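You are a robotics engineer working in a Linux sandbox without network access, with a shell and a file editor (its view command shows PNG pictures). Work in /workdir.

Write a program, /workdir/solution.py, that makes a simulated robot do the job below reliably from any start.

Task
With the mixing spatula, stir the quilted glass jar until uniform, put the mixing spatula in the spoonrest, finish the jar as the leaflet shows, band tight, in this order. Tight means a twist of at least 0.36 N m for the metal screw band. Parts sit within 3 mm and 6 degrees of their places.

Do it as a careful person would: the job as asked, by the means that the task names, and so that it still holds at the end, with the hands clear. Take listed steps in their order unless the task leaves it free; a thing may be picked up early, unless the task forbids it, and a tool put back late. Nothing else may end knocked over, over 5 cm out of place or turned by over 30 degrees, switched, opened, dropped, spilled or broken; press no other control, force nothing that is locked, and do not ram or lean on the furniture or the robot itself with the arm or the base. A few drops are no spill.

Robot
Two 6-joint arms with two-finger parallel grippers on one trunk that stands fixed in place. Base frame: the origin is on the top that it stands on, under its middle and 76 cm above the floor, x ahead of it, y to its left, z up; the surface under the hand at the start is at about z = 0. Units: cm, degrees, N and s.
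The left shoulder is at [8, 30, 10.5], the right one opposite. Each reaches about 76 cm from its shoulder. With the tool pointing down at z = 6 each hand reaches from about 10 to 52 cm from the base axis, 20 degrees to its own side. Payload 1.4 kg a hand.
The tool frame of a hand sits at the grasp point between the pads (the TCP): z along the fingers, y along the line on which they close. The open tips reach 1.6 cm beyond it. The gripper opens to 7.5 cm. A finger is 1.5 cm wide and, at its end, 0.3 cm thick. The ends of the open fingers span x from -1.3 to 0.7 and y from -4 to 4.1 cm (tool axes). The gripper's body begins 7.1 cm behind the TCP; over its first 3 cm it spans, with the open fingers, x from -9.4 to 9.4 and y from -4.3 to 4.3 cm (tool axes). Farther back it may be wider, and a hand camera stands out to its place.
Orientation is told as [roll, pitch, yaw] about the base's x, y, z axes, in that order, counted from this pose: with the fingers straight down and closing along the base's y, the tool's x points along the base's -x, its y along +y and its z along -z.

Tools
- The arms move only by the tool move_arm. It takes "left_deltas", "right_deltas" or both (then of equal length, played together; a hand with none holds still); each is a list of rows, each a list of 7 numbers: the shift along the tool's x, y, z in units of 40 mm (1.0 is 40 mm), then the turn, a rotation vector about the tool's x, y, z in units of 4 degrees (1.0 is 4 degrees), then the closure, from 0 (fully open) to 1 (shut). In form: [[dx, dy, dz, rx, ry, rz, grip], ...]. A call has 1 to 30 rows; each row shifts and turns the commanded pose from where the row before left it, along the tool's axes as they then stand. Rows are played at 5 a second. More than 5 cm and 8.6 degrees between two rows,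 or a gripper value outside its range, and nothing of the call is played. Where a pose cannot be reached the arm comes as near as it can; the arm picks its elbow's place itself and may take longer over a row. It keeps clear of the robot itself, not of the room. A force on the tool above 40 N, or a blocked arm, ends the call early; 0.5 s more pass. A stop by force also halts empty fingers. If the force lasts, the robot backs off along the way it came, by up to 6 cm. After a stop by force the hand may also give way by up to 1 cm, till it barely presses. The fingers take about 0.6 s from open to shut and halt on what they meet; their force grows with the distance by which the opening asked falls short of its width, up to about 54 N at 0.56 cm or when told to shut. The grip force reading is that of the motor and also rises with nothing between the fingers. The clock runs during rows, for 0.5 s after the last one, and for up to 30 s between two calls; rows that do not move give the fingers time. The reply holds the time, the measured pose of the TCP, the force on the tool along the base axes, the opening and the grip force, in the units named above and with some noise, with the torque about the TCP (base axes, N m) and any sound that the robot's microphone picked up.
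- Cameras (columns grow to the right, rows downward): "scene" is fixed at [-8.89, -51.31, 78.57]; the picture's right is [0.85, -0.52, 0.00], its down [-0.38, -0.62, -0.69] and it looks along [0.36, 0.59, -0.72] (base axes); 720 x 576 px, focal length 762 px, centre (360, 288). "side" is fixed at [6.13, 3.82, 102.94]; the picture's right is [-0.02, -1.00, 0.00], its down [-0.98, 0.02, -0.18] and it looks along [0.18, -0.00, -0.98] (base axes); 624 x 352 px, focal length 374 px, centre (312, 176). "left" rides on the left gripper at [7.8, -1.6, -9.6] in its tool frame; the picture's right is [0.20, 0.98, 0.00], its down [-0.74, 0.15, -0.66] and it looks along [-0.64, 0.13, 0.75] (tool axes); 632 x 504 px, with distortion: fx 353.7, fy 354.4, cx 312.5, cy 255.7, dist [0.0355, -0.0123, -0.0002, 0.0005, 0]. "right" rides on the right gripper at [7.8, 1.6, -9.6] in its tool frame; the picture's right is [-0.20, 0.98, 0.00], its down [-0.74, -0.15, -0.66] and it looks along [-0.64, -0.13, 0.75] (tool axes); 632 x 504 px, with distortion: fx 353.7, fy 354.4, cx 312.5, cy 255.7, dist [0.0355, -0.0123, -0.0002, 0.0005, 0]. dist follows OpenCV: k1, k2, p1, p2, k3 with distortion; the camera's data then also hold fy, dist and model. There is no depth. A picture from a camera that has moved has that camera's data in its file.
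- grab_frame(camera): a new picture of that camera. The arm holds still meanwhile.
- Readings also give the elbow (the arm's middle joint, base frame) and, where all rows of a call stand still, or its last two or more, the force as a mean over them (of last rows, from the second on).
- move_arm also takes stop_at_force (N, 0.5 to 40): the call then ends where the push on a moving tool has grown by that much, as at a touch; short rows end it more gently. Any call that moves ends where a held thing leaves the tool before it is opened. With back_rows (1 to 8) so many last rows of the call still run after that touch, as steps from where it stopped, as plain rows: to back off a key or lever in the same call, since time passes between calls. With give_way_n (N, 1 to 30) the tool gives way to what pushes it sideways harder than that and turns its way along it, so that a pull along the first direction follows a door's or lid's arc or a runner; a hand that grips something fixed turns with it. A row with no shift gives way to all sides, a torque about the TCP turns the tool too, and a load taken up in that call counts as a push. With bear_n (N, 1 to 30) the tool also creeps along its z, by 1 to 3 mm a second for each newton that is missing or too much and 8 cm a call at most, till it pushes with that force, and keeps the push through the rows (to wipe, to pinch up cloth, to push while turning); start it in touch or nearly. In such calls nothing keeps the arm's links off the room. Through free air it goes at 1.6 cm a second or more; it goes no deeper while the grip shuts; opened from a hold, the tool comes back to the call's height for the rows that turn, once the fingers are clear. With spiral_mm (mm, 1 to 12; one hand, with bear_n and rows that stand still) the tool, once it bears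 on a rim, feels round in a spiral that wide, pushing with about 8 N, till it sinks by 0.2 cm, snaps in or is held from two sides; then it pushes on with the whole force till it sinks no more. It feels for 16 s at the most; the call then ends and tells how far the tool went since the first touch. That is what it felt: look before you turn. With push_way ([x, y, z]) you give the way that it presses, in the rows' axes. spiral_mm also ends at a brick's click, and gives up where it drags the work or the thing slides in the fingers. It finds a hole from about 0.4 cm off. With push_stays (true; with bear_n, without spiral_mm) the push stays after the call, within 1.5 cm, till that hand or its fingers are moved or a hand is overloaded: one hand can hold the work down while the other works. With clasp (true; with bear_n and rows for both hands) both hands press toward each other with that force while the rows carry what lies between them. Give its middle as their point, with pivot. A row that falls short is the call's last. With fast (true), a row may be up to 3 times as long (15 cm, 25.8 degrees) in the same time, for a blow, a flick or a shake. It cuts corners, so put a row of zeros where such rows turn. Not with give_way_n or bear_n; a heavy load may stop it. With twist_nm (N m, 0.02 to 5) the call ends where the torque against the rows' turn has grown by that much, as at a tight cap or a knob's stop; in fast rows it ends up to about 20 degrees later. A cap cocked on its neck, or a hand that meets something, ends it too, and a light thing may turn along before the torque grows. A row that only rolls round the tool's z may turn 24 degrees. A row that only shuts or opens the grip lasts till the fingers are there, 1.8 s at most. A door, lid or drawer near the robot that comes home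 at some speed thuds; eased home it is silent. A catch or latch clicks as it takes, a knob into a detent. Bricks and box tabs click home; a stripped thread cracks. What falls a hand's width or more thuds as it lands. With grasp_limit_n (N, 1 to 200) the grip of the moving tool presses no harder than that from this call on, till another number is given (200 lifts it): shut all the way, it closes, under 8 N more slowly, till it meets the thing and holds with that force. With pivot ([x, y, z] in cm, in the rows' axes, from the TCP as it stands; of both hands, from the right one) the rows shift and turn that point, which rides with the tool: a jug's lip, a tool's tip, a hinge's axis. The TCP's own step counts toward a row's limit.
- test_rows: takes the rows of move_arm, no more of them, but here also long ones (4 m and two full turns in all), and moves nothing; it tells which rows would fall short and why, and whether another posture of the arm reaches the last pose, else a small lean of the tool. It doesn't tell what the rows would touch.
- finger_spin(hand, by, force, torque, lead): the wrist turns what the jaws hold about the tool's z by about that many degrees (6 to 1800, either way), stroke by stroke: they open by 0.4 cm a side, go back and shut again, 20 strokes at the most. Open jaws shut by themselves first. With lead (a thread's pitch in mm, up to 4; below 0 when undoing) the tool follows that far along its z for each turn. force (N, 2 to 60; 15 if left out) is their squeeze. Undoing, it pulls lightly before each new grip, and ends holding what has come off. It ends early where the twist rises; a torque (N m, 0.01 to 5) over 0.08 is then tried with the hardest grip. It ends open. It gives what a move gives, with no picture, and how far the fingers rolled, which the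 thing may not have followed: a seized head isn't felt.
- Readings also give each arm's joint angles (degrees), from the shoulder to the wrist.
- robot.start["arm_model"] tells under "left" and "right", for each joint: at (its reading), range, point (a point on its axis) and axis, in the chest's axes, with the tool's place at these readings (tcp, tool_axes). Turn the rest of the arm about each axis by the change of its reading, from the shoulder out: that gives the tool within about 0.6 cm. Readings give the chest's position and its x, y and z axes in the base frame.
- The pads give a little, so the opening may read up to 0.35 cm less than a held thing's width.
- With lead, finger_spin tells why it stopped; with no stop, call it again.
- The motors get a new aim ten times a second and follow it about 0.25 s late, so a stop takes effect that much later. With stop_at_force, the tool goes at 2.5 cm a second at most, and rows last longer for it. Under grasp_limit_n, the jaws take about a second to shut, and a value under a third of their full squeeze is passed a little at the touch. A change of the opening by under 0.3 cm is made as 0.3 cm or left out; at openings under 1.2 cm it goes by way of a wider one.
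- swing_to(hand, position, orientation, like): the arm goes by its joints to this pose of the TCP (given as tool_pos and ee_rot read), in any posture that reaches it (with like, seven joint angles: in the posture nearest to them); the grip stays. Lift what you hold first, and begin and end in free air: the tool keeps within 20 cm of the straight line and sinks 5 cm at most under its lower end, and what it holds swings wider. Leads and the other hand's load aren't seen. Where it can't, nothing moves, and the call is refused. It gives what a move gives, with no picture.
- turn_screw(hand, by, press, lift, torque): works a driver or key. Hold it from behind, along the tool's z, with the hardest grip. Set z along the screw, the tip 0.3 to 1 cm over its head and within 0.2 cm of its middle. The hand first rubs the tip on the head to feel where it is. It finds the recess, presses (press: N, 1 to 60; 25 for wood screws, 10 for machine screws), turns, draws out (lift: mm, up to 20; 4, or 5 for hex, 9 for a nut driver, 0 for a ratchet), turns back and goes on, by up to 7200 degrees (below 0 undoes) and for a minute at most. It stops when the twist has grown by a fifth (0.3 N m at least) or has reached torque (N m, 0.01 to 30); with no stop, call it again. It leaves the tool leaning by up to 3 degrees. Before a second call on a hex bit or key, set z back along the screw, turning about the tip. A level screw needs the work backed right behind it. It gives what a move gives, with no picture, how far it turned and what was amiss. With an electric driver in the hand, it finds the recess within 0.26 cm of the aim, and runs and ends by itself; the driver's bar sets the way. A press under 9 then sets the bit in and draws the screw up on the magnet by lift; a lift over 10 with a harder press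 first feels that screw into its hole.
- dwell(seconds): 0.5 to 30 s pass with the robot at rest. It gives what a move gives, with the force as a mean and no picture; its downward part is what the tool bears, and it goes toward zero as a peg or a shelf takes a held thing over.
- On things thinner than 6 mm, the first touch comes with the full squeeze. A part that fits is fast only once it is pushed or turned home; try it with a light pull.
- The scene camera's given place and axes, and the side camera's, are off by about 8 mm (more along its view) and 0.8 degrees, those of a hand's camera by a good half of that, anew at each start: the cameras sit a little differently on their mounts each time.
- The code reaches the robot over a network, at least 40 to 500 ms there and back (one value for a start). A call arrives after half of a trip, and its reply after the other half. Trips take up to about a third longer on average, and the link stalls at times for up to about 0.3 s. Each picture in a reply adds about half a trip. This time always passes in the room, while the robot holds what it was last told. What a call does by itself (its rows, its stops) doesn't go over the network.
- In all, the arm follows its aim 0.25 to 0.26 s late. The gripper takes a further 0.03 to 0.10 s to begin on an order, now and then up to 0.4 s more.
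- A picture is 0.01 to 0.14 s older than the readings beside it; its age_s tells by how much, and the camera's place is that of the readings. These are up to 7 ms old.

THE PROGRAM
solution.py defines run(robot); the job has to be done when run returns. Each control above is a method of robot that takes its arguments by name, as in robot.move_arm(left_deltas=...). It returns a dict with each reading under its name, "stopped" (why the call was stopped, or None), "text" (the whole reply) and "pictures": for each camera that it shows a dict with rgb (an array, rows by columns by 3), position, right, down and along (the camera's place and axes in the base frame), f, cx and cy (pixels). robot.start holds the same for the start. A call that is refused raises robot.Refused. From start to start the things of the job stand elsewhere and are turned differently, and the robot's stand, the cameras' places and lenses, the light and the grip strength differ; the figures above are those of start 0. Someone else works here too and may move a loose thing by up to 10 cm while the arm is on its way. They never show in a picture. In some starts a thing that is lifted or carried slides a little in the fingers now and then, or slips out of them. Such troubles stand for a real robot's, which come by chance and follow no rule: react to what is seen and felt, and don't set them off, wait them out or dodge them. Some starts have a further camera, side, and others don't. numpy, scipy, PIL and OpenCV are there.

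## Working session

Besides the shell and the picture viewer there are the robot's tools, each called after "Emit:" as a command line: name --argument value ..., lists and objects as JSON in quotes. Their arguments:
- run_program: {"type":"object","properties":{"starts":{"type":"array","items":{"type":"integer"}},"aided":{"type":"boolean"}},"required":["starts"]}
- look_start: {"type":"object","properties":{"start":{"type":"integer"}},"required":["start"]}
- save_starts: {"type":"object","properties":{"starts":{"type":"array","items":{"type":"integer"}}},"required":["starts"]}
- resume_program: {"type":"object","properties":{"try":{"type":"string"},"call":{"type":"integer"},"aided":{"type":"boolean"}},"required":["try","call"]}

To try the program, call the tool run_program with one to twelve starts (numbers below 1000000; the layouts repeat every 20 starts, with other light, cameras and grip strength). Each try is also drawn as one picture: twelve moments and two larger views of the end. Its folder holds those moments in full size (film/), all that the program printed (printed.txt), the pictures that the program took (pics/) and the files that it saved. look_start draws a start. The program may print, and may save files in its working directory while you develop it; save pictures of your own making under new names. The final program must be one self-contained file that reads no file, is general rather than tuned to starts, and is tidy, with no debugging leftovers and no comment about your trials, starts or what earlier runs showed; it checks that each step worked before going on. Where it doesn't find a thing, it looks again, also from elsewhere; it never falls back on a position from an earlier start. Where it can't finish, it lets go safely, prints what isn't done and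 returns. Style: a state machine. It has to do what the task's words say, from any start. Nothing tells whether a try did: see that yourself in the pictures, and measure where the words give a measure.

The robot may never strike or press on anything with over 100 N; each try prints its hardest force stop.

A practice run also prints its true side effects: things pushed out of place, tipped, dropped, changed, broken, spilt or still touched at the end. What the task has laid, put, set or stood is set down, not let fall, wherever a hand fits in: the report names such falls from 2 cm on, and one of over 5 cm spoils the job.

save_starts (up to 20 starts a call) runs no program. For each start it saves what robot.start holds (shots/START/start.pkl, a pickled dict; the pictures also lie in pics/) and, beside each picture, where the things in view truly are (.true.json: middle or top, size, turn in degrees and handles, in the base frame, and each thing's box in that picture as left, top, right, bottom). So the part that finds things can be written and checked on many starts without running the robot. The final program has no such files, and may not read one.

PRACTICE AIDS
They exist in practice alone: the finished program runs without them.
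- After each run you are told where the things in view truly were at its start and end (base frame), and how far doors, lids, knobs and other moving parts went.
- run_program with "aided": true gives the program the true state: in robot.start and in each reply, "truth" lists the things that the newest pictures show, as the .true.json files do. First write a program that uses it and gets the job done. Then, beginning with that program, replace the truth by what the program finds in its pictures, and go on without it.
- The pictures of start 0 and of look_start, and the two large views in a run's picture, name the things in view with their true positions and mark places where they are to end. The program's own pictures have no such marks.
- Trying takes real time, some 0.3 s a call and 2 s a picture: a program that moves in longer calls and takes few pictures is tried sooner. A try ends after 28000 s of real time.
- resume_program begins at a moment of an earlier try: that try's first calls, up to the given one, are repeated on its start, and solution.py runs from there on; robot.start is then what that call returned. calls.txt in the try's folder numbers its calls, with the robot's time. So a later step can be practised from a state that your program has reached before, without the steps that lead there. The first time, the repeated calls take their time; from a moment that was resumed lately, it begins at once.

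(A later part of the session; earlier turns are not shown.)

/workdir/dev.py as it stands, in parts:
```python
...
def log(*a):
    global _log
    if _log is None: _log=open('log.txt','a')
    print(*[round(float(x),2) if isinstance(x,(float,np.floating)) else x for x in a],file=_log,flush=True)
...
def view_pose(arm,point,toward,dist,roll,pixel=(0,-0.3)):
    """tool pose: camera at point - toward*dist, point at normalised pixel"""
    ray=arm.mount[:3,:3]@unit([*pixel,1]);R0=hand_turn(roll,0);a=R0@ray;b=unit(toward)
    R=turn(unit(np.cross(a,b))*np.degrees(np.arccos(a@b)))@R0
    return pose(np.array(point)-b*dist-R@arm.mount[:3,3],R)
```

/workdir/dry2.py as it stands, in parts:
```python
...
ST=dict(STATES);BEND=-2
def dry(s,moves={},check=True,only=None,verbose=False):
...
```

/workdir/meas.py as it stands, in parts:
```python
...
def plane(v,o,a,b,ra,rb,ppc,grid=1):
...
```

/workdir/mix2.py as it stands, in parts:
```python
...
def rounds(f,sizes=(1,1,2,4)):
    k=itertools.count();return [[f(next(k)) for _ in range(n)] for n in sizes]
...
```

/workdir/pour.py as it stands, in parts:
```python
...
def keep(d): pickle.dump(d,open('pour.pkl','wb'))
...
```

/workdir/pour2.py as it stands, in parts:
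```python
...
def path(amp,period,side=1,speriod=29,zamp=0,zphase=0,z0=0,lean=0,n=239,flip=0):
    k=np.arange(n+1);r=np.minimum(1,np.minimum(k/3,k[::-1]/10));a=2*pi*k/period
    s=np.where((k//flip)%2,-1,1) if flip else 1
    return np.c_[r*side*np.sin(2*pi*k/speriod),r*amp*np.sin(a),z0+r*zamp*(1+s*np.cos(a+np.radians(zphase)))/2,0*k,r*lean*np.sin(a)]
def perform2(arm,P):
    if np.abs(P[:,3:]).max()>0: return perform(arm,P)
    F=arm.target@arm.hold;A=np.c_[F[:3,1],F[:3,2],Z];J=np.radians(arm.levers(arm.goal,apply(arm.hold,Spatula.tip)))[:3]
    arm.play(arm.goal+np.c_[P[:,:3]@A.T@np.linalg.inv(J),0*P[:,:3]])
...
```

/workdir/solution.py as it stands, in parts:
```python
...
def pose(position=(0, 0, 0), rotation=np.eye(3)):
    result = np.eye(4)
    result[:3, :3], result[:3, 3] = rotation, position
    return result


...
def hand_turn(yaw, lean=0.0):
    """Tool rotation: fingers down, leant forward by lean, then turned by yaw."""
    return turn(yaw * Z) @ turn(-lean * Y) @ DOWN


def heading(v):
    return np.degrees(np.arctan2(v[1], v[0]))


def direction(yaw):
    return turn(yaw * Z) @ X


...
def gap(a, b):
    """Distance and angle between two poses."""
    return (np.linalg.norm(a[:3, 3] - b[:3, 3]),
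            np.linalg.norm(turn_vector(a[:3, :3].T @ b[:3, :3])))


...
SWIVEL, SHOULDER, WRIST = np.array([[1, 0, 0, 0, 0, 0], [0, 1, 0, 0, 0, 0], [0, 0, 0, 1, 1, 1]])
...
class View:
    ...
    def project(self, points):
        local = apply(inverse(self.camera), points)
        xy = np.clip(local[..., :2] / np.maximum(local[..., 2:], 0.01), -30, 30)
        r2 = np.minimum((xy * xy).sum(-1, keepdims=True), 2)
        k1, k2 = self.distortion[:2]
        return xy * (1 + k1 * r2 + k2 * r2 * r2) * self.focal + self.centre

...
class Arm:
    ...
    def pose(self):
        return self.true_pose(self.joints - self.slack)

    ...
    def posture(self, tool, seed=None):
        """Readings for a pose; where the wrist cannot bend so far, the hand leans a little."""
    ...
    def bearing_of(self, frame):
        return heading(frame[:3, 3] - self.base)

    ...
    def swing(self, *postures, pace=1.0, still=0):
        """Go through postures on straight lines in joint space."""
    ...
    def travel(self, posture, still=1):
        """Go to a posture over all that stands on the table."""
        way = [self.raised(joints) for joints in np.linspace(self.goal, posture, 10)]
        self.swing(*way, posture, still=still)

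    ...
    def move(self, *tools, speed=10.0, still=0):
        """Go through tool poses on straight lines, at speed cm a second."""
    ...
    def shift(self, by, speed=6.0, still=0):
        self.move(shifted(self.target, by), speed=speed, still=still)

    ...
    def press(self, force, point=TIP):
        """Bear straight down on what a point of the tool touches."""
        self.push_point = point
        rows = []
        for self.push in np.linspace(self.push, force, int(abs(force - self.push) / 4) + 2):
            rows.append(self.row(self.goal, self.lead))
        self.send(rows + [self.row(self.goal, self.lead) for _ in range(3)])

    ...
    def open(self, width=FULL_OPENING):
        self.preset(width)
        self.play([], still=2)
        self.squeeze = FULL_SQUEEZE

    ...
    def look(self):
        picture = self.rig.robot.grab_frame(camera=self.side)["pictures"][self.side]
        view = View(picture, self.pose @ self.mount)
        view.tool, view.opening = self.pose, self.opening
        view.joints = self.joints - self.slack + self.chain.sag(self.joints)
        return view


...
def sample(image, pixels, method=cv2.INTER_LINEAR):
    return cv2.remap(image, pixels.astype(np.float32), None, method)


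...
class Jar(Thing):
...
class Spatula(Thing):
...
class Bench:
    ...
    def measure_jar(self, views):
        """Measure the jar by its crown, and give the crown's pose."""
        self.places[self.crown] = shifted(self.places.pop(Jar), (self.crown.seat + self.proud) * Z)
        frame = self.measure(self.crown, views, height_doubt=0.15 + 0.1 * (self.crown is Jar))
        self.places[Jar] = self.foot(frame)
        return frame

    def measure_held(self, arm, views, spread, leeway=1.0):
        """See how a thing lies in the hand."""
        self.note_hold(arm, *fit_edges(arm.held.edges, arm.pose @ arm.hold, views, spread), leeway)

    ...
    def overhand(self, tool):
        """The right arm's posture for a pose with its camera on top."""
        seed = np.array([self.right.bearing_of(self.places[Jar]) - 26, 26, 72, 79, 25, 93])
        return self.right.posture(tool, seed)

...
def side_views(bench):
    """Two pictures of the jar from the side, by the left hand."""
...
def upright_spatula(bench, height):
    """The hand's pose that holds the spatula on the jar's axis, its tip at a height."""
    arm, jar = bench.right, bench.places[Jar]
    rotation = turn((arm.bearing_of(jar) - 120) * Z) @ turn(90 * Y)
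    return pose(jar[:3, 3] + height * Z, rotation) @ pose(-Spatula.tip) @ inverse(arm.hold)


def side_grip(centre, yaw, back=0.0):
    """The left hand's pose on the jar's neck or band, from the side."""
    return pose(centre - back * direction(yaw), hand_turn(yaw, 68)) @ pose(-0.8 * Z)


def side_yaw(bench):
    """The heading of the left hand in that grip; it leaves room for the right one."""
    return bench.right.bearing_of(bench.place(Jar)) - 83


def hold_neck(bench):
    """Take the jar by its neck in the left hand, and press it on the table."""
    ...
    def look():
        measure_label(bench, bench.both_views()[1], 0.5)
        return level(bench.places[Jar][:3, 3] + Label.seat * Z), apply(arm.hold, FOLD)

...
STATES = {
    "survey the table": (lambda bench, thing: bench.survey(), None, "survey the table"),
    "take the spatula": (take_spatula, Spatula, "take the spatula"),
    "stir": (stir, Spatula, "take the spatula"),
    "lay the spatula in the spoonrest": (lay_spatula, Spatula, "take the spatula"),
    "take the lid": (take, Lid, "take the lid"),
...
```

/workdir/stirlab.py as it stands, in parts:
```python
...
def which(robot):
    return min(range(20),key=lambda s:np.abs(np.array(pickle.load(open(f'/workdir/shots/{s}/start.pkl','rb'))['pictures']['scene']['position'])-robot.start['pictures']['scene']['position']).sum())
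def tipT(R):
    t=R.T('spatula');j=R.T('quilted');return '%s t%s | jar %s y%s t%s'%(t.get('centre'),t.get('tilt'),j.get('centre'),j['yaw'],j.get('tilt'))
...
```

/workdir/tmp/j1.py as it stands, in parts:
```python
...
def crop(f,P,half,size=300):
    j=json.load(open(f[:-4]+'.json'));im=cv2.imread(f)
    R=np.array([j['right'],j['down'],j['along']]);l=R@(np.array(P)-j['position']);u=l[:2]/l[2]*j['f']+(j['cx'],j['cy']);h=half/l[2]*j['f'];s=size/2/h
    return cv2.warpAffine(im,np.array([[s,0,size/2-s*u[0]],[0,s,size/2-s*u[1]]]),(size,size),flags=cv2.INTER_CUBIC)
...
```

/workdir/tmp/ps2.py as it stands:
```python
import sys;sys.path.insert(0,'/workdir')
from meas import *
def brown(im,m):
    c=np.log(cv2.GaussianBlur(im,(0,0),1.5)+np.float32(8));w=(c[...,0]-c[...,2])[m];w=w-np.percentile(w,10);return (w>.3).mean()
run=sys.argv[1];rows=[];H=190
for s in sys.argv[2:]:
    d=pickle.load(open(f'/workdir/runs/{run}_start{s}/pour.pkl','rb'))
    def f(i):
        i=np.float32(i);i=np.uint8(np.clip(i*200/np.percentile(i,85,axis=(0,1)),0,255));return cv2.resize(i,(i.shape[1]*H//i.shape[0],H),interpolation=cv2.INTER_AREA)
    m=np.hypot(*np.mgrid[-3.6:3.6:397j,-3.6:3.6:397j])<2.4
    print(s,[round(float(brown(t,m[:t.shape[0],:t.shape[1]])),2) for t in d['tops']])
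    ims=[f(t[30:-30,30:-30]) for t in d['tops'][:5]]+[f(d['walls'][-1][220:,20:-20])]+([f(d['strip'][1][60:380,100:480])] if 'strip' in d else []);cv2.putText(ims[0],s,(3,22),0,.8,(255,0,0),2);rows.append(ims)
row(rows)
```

View /workdir/tmp/b.png

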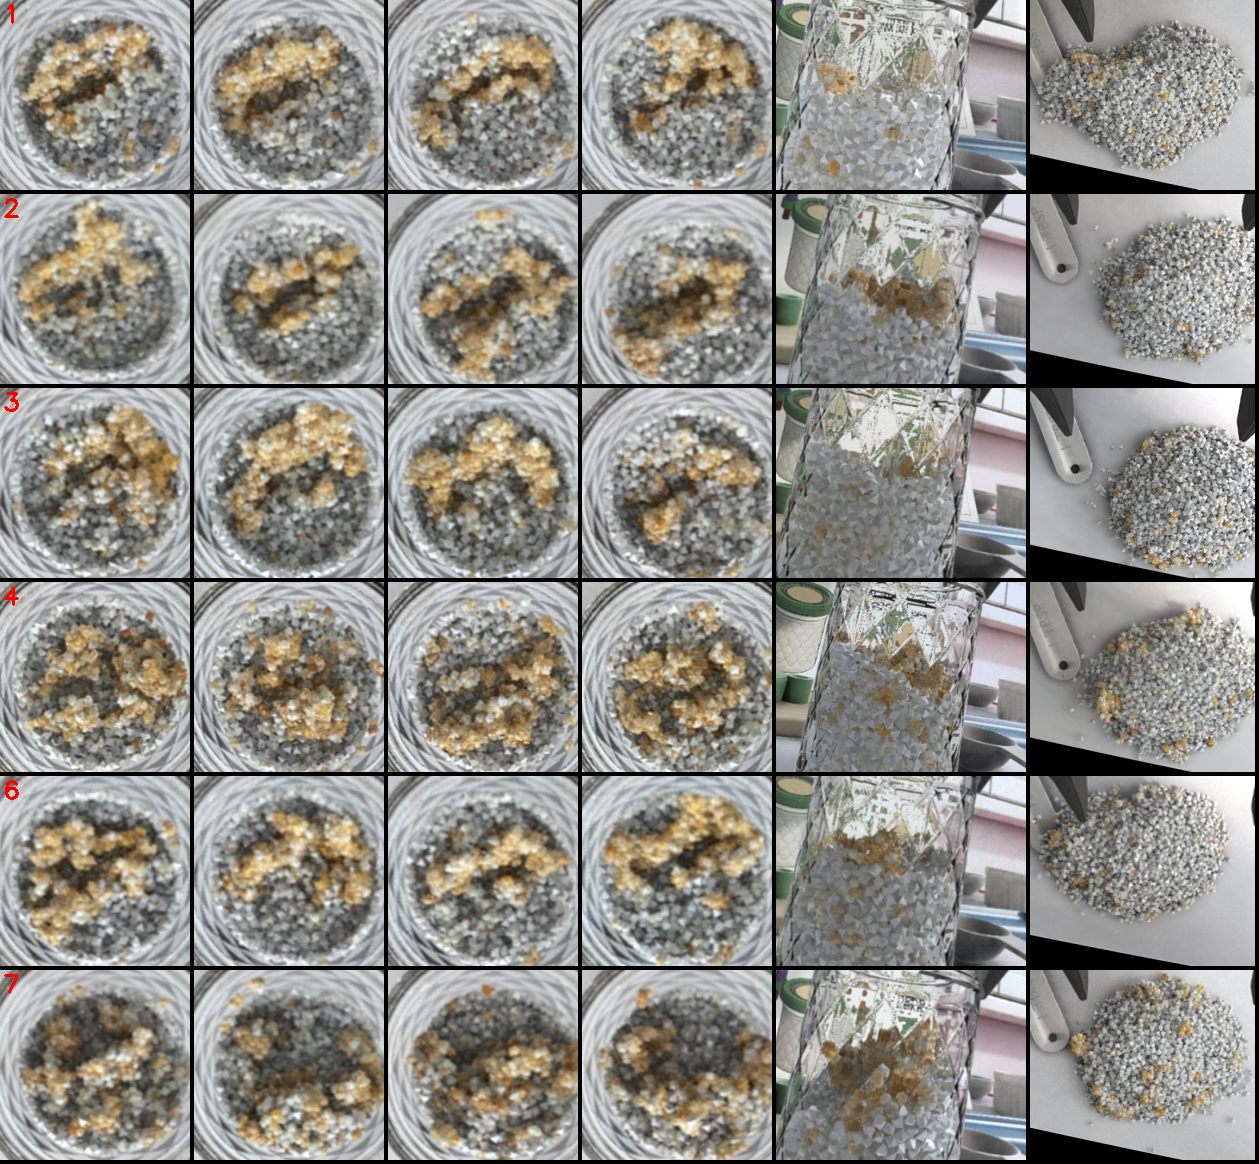

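View /workdir/tmp/a.png

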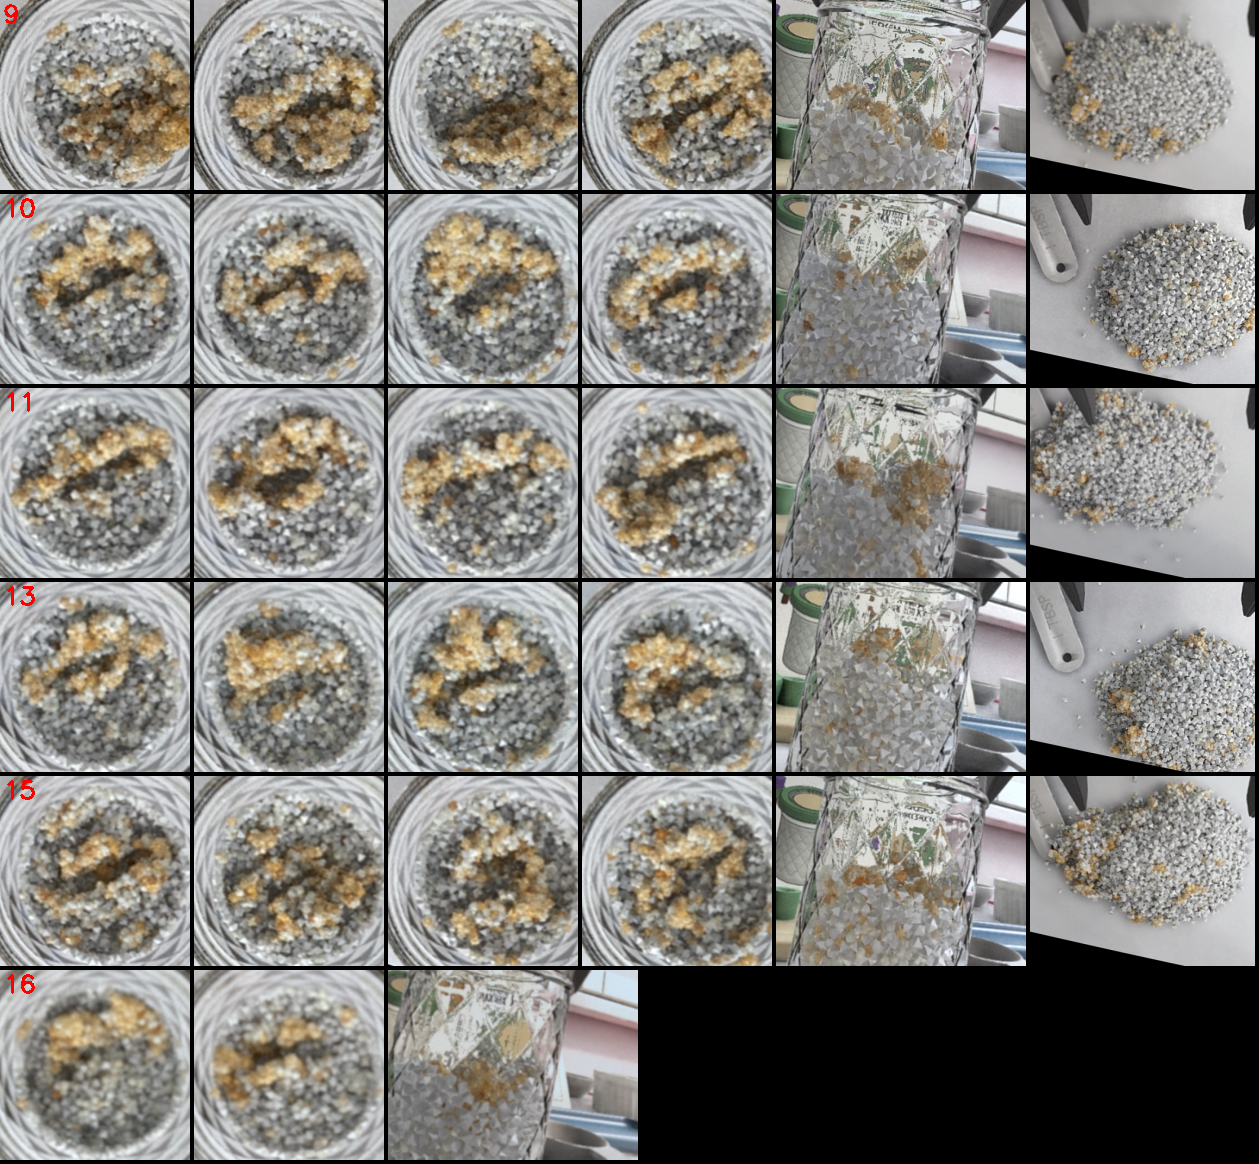

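```bash
cd /workdir
grep -v "^   find" runs/065_start16/log.txt | cut -c1-150 | grep -n "" | sed -n '28,50p'; sed -n '136,143p' runs/065_start16/calls.txt | cut -c1-150; grep -h "slipped" runs/0[456]*/printed.txt | sort | uniq -c | sort -rn | head -20; ls -d runs/0[56]* | wc -l
```

```text
28:      ~ 155 spatula [32.2  7.3 10.5] y-104 t77
29:!! take the spatula 163 the right hand cannot get at the spatula
30:== take the spatula call 167 t 432.6 19:01:35
31:!! take the spatula 167 the right hand cannot get at the spatula
32:== take the spatula call 171 t 437.9 19:01:40
33:!! take the spatula 171 the right hand cannot get at the spatula
34:== take the spatula call 175 t 441.8 19:01:43
35:!! take the spatula 175 the right hand cannot get at the spatula
36:end call 181 t 451.3 19:01:52 support [np.int64(3650), np.int64(3118)]
136 360.2 s move_arm
137 360.4 s grab_frame
138 362.8 s move_arm
139 369.7 s move_arm
140 373.5 s move_arm
141 374.4 s swing_to
142 375.3 s swing_to
143 376.6 s move_arm
      2 ! stir 75  the spatula slipped out of the hand
      1 ! take the spatula 74  the spatula slipped out of the hand
      1 ! stir 97  the spatula slipped out of the hand
      1 ! stir 94  the spatula slipped out of the hand
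      1 ! stir 141  the spatula slipped out of the hand
      1 ! stir 136  the spatula slipped out of the hand
      1 ! stir 125  the spatula slipped out of the hand
      1   the collar slipped out of the hand
130
```

```bash
cd /workdir && grep -l "slipped" runs/0*/printed.txt | tr '\n' ' '; echo; grep -v "^   find" runs/065_start16/log.txt | cut -c1-170 | sed -n '17,28p'; for r in $(grep -l "spatula slipped" runs/0*/printed.txt); do d=$(dirname $r); echo $d; grep -A2 "spatula slipped" $d/log.txt | cut -c1-110; done; python - <<'E'
import sys;sys.path.insert(0,'/workdir');sys.path.insert(0,'tmp')
import glob,j1,cv2,numpy as np
fs=sorted(glob.glob('runs/065_start16/pics/1[45]*.png'));print([f[-13:] for f in fs])
ims=[j1.crop(f,(31.5,6,10),12,300) for f in fs[:8]]
while len(ims)%4: ims.append(0*ims[0])
cv2.imwrite('tmp/a.png',np.vstack([np.hstack(ims[i:i+4]) for i in range(0,len(ims),4)]))
E
```

```text
runs/049_start14/printed.txt runs/055_start9/printed.txt runs/056_start5/printed.txt runs/057_start26/printed.txt runs/060_start57/printed.txt runs/063_start81/printed.txt runs/064_start16/printed.txt runs/065_start16/printed.txt runs/065_start9/printed.txt 
look 325.9 [30.9, 5.3, 19.5] t91 | jar [31.3, 5.0, 5.1] y-90.0 t0 18:54:03
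   fit 28 spatula _held ['l122'] [31.84  5.57 18.96] y121 t93 q0.62 d0.28 T [30.9, 5.3, 19.5] 91
hold (np.float64(0.6180218565190486), np.float64(6.157818400507141))
   shut 134 6.47 [-1.1  1.5 -0.2]
      ~ 135 jar [31.3  4.9  5.1] y-91 t0
   fit 29 spatula _held ['l137'] [31.65  5.54 19.12] y-64 t89 q0.71 d0.19 T [30.7, 5.2, 19.6] 88
# 140 move_arm stopped in row 14 (right hand): the held thing left the tool; the commanded pose is now the measured one {'stopped in row 14 (right hand)': 'the held thing
!! stir 141 the spatula slipped out of the hand
      ~ 142 spatula [32.5  7.2 10.7] y-113 t79
      ~ 144 spatula [32.4  7.2 10.6] y-109 t79
== take the spatula call 146 t 381.2 18:58:09
      ~ 155 spatula [32.2  7.3 10.5] y-104 t77
runs/049_start14
!! stir 97 the spatula slipped out of the hand
      ~ 98 spatula [ 20.4 -16.5   0.3] y18 t0
== take the spatula call 102 t 183.7 01:44:25
runs/055_start9
!! stir 75 the spatula slipped out of the hand
== lay the spatula in the spoonrest call 79 t 154.7 04:38:15
   fit 23 spoonrest  ['r84'] [41.26 -6.97 -0.65] y89 t0 q0.89 d0.42 T None 
runs/056_start5
!! stir 94 the spatula slipped out of the hand
      ~ 95 spatula [ 21.8 -18.    0.3] y-3 t0
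== take the spatula call 99 t 203.3 05:25:25
runs/057_start26
!! take the spatula 74 the spatula slipped out of the hand
      ~ 75 spatula [ 25.3 -16.9   0.3] y-25 t0
== take the spatula call 78 t 141.9 06:59:32
runs/060_start57
!! stir 125 the spatula slipped out of the hand
      ~ 126 spatula [ 20.6 -12.1   0.3] y1 t0
== take the spatula call 130 t 256.4 12:28:01
runs/064_start16
!! stir 136 the spatula slipped out of the hand
      ~ 137 spatula [ 19.2 -11.1   0.3] y-1 t0
== lay the spatula in the spoonrest call 140 t 312.0 17:37:12
runs/065_start16
!! stir 141 the spatula slipped out of the hand
      ~ 142 spatula [32.5  7.2 10.7] y-113 t79
      ~ 144 spatula [32.4  7.2 10.6] y-109 t79
runs/065_start9
!! stir 75 the spatula slipped out of the hand
      ~ 76 spatula [ 22.9 -16.9   0.3] y-15 t0
== take the spatula call 79 t 154.8 18:27:34
['/140_left.png', '/154_left.png']
```

View /workdir/tmp/a.png

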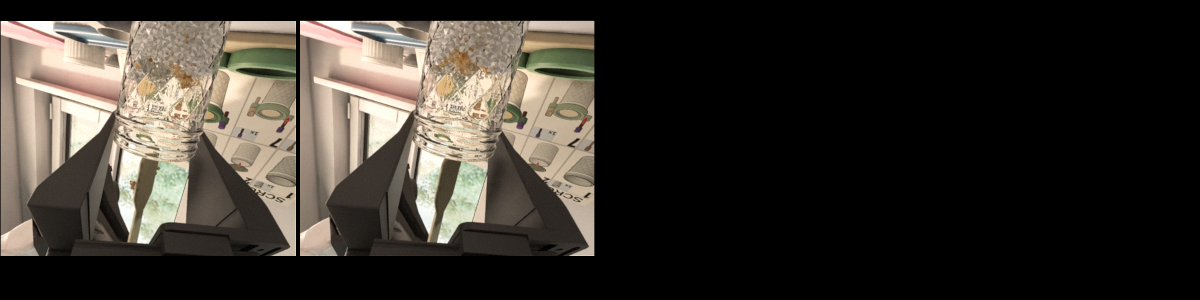

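```bash
cd /workdir && cat > pour3.py <<'E'
from pour2 import *
def wave(flat,side,up,n=179):
    """each: (amp,period,phase); up is a 0..amp raised cosine"""
    k=np.arange(n+1);r=np.minimum(1,np.minimum(k/3,k[::-1]/8));w=lambda a,p,f=0:a*np.sin(2*pi*k/p+np.radians(f))
    return np.c_[r*w(*side),r*w(*flat),r*(up[0]+w(*up))/2,0*k,0*k]
def band(v,jar):
    h=heading(v.camera[:3,3]-jar);P=jar+2.7*np.array([direction(h+a) for a in np.arange(-50,50,.5)])+np.arange(6.5,.3,-.025)[:,None,None]*Z
    return sample(v.rgb,v.project(P),cv2.INTER_CUBIC)
def views(bench):
    L,A=bench.arms;J=bench.places[Jar];jar=J[:3,3];yaw=L.bearing_of(J);o={}
    A.move(upright_spatula(bench,12.5),speed=12);q=A.goal.copy();A.swing(q-45*SWIVEL)
    L.travel(L.posture(view_pose(L,jar+5*Z,-Z,20.5,60,(0,-.45))));v=L.look();bench.measure_jar([v]);jar=bench.places[Jar][:3,3];o['top']=plane(v,jar+5*Z,X,Y,(-3.6,3.6),(-3.6,3.6),55,0);o['sides']=[]
    for d in (25,-30):
        L.travel(L.posture(pose(jar+8*Z-7.5*direction(yaw+d),hand_turn(yaw+d,40))));o['sides'].append(band(L.look(),jar))
    L.travel(L.posture(side_grip(jar+16*Z,side_yaw(bench),8)));A.swing(q);return o
def mix5(bench,rounds,out,tip=1.0):
    left,right=bench.arms;R=bench.rig.robot;yaw=side_yaw(bench)
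    right.travel(bench.overhand(upright_spatula(bench,12)))
    bench.measure_held(right,side_views(bench),(0.4,0.3,0.5,0,4,2),2)
    while len(out)<len(rounds):
        name,P=rounds[len(out)]
        hold_neck(bench);right.move(upright_spatula(bench,11),speed=12,still=1)
        bench.measure_held(right,[left.look()],(0.25,0.05,0.1,0,4,0),2)
        right.move(upright_spatula(bench,11),upright_spatula(bench,tip),speed=8)
        perform2(right,P)
        right.move(upright_spatula(bench,11),speed=8,still=1)
        v=left.look();log('look',name,R.t,tipT(R),time.strftime('%T'))
        bench.measure_held(right,[v],(0.25,0.05,0.1,0,4,0),2);log('hold',*gap(right.hold@Spatula.grasp,pose()))
        left.press(0,left.push_point);left.open();left.shift(-5*direction(yaw))
        out.append(dict(name=name,wall=v.rgb[:440,150:480][::-1,::-1].copy(),**views(bench)));keep(out)
def main(robot,PAT):
    s=which(robot);out=[]
    STATES['stir']=(lambda b,t:mix5(b,PAT[s],out),Spatula,'take the spatula')
    go(robot,until='lay the spatula in the spoonrest',scene=False)
E
cat > tmp/pour3a.py <<'E'
import sys; sys.path.insert(0,'/workdir')
from pour3 import *
K={'flat':wave((3,6),(1,29),(0,1)),'diag':path(2.9,8,1,37,2.2,90,flip=40,n=179),'U':wave((2.9,8),(1,37),(2.4,4,-90)),'arch':wave((2.9,8),(1,37),(2.4,4,90)),
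 'liss':wave((2.9,7),(1.4,17),(2.6,4.6)),'chop':wave((2.4,23),(1.4,37),(4.6,6)),'edge':wave((2.6,17),(2,5),(1.5,29)),'circ':wave((2.7,7),(1.9,7.25,90),(2.6,4.6)),
 'slowz':wave((3,6),(1,41),(3,15)),'beat':wave((2.9,7),(1.2,31),(3,6.3))}
N=list(K);S=[1,2,3,4,6,7,8,10,11,13,15,17]
PAT={s:[(n,K[n]) for n in [N[(i+j*(1,3,7,9)[i%4]+5*(i>9))%10] for j in range(5)]] for i,s in enumerate(S)}
def run(robot): main(robot,PAT)
E
cat > tmp/drymix.py <<'E'
import sys;sys.path.insert(0,'/workdir');sys.path.insert(0,'/workdir/tmp')
import os;os.makedirs('/tmp/dry',exist_ok=True);os.chdir('/tmp/dry')
import dry2,importlib,pour3 as P3
from pour3 import *
M=importlib.import_module(sys.argv[1])
import collections;print(collections.Counter(n for v in M.PAT.values() for n,_ in v))
for s in map(int,sys.argv[2:]):
    out=[]
    dry2.ST['stir']=(lambda b,t:mix5(b,[(n,P[:45]) for n,P in M.PAT[s]],out),Spatula,'stir')
    def p(b,t): raise KeyboardInterrupt
    dry2.ST['lay the spatula in the spoonrest']=(p,Jar,'stir');Jar.width=6.6
    P3.tipT=lambda R:''
    dry2.dry(s,verbose=False)
E
python tmp/drymix.py pour3a 1 2 3 7 2>&1 | tail -12 | cut -c1-250; cp tmp/pour3a.py solution.py
```

```text
Counter({'arch': 8, 'U': 7, 'liss': 7, 'flat': 6, 'diag': 6, 'edge': 6, 'chop': 6, 'circ': 5, 'beat': 5, 'slowz': 4})
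1 {} t 319 calls 96 stir/hands -0.4@attempt:34
2 {} t 321 calls 96 stir/hands -0.4@attempt:34
3 {} t 321 calls 97 stir/hands -0.5@attempt:34
7 {} t 319 calls 96 stir/hands -0.4@attempt:34
```

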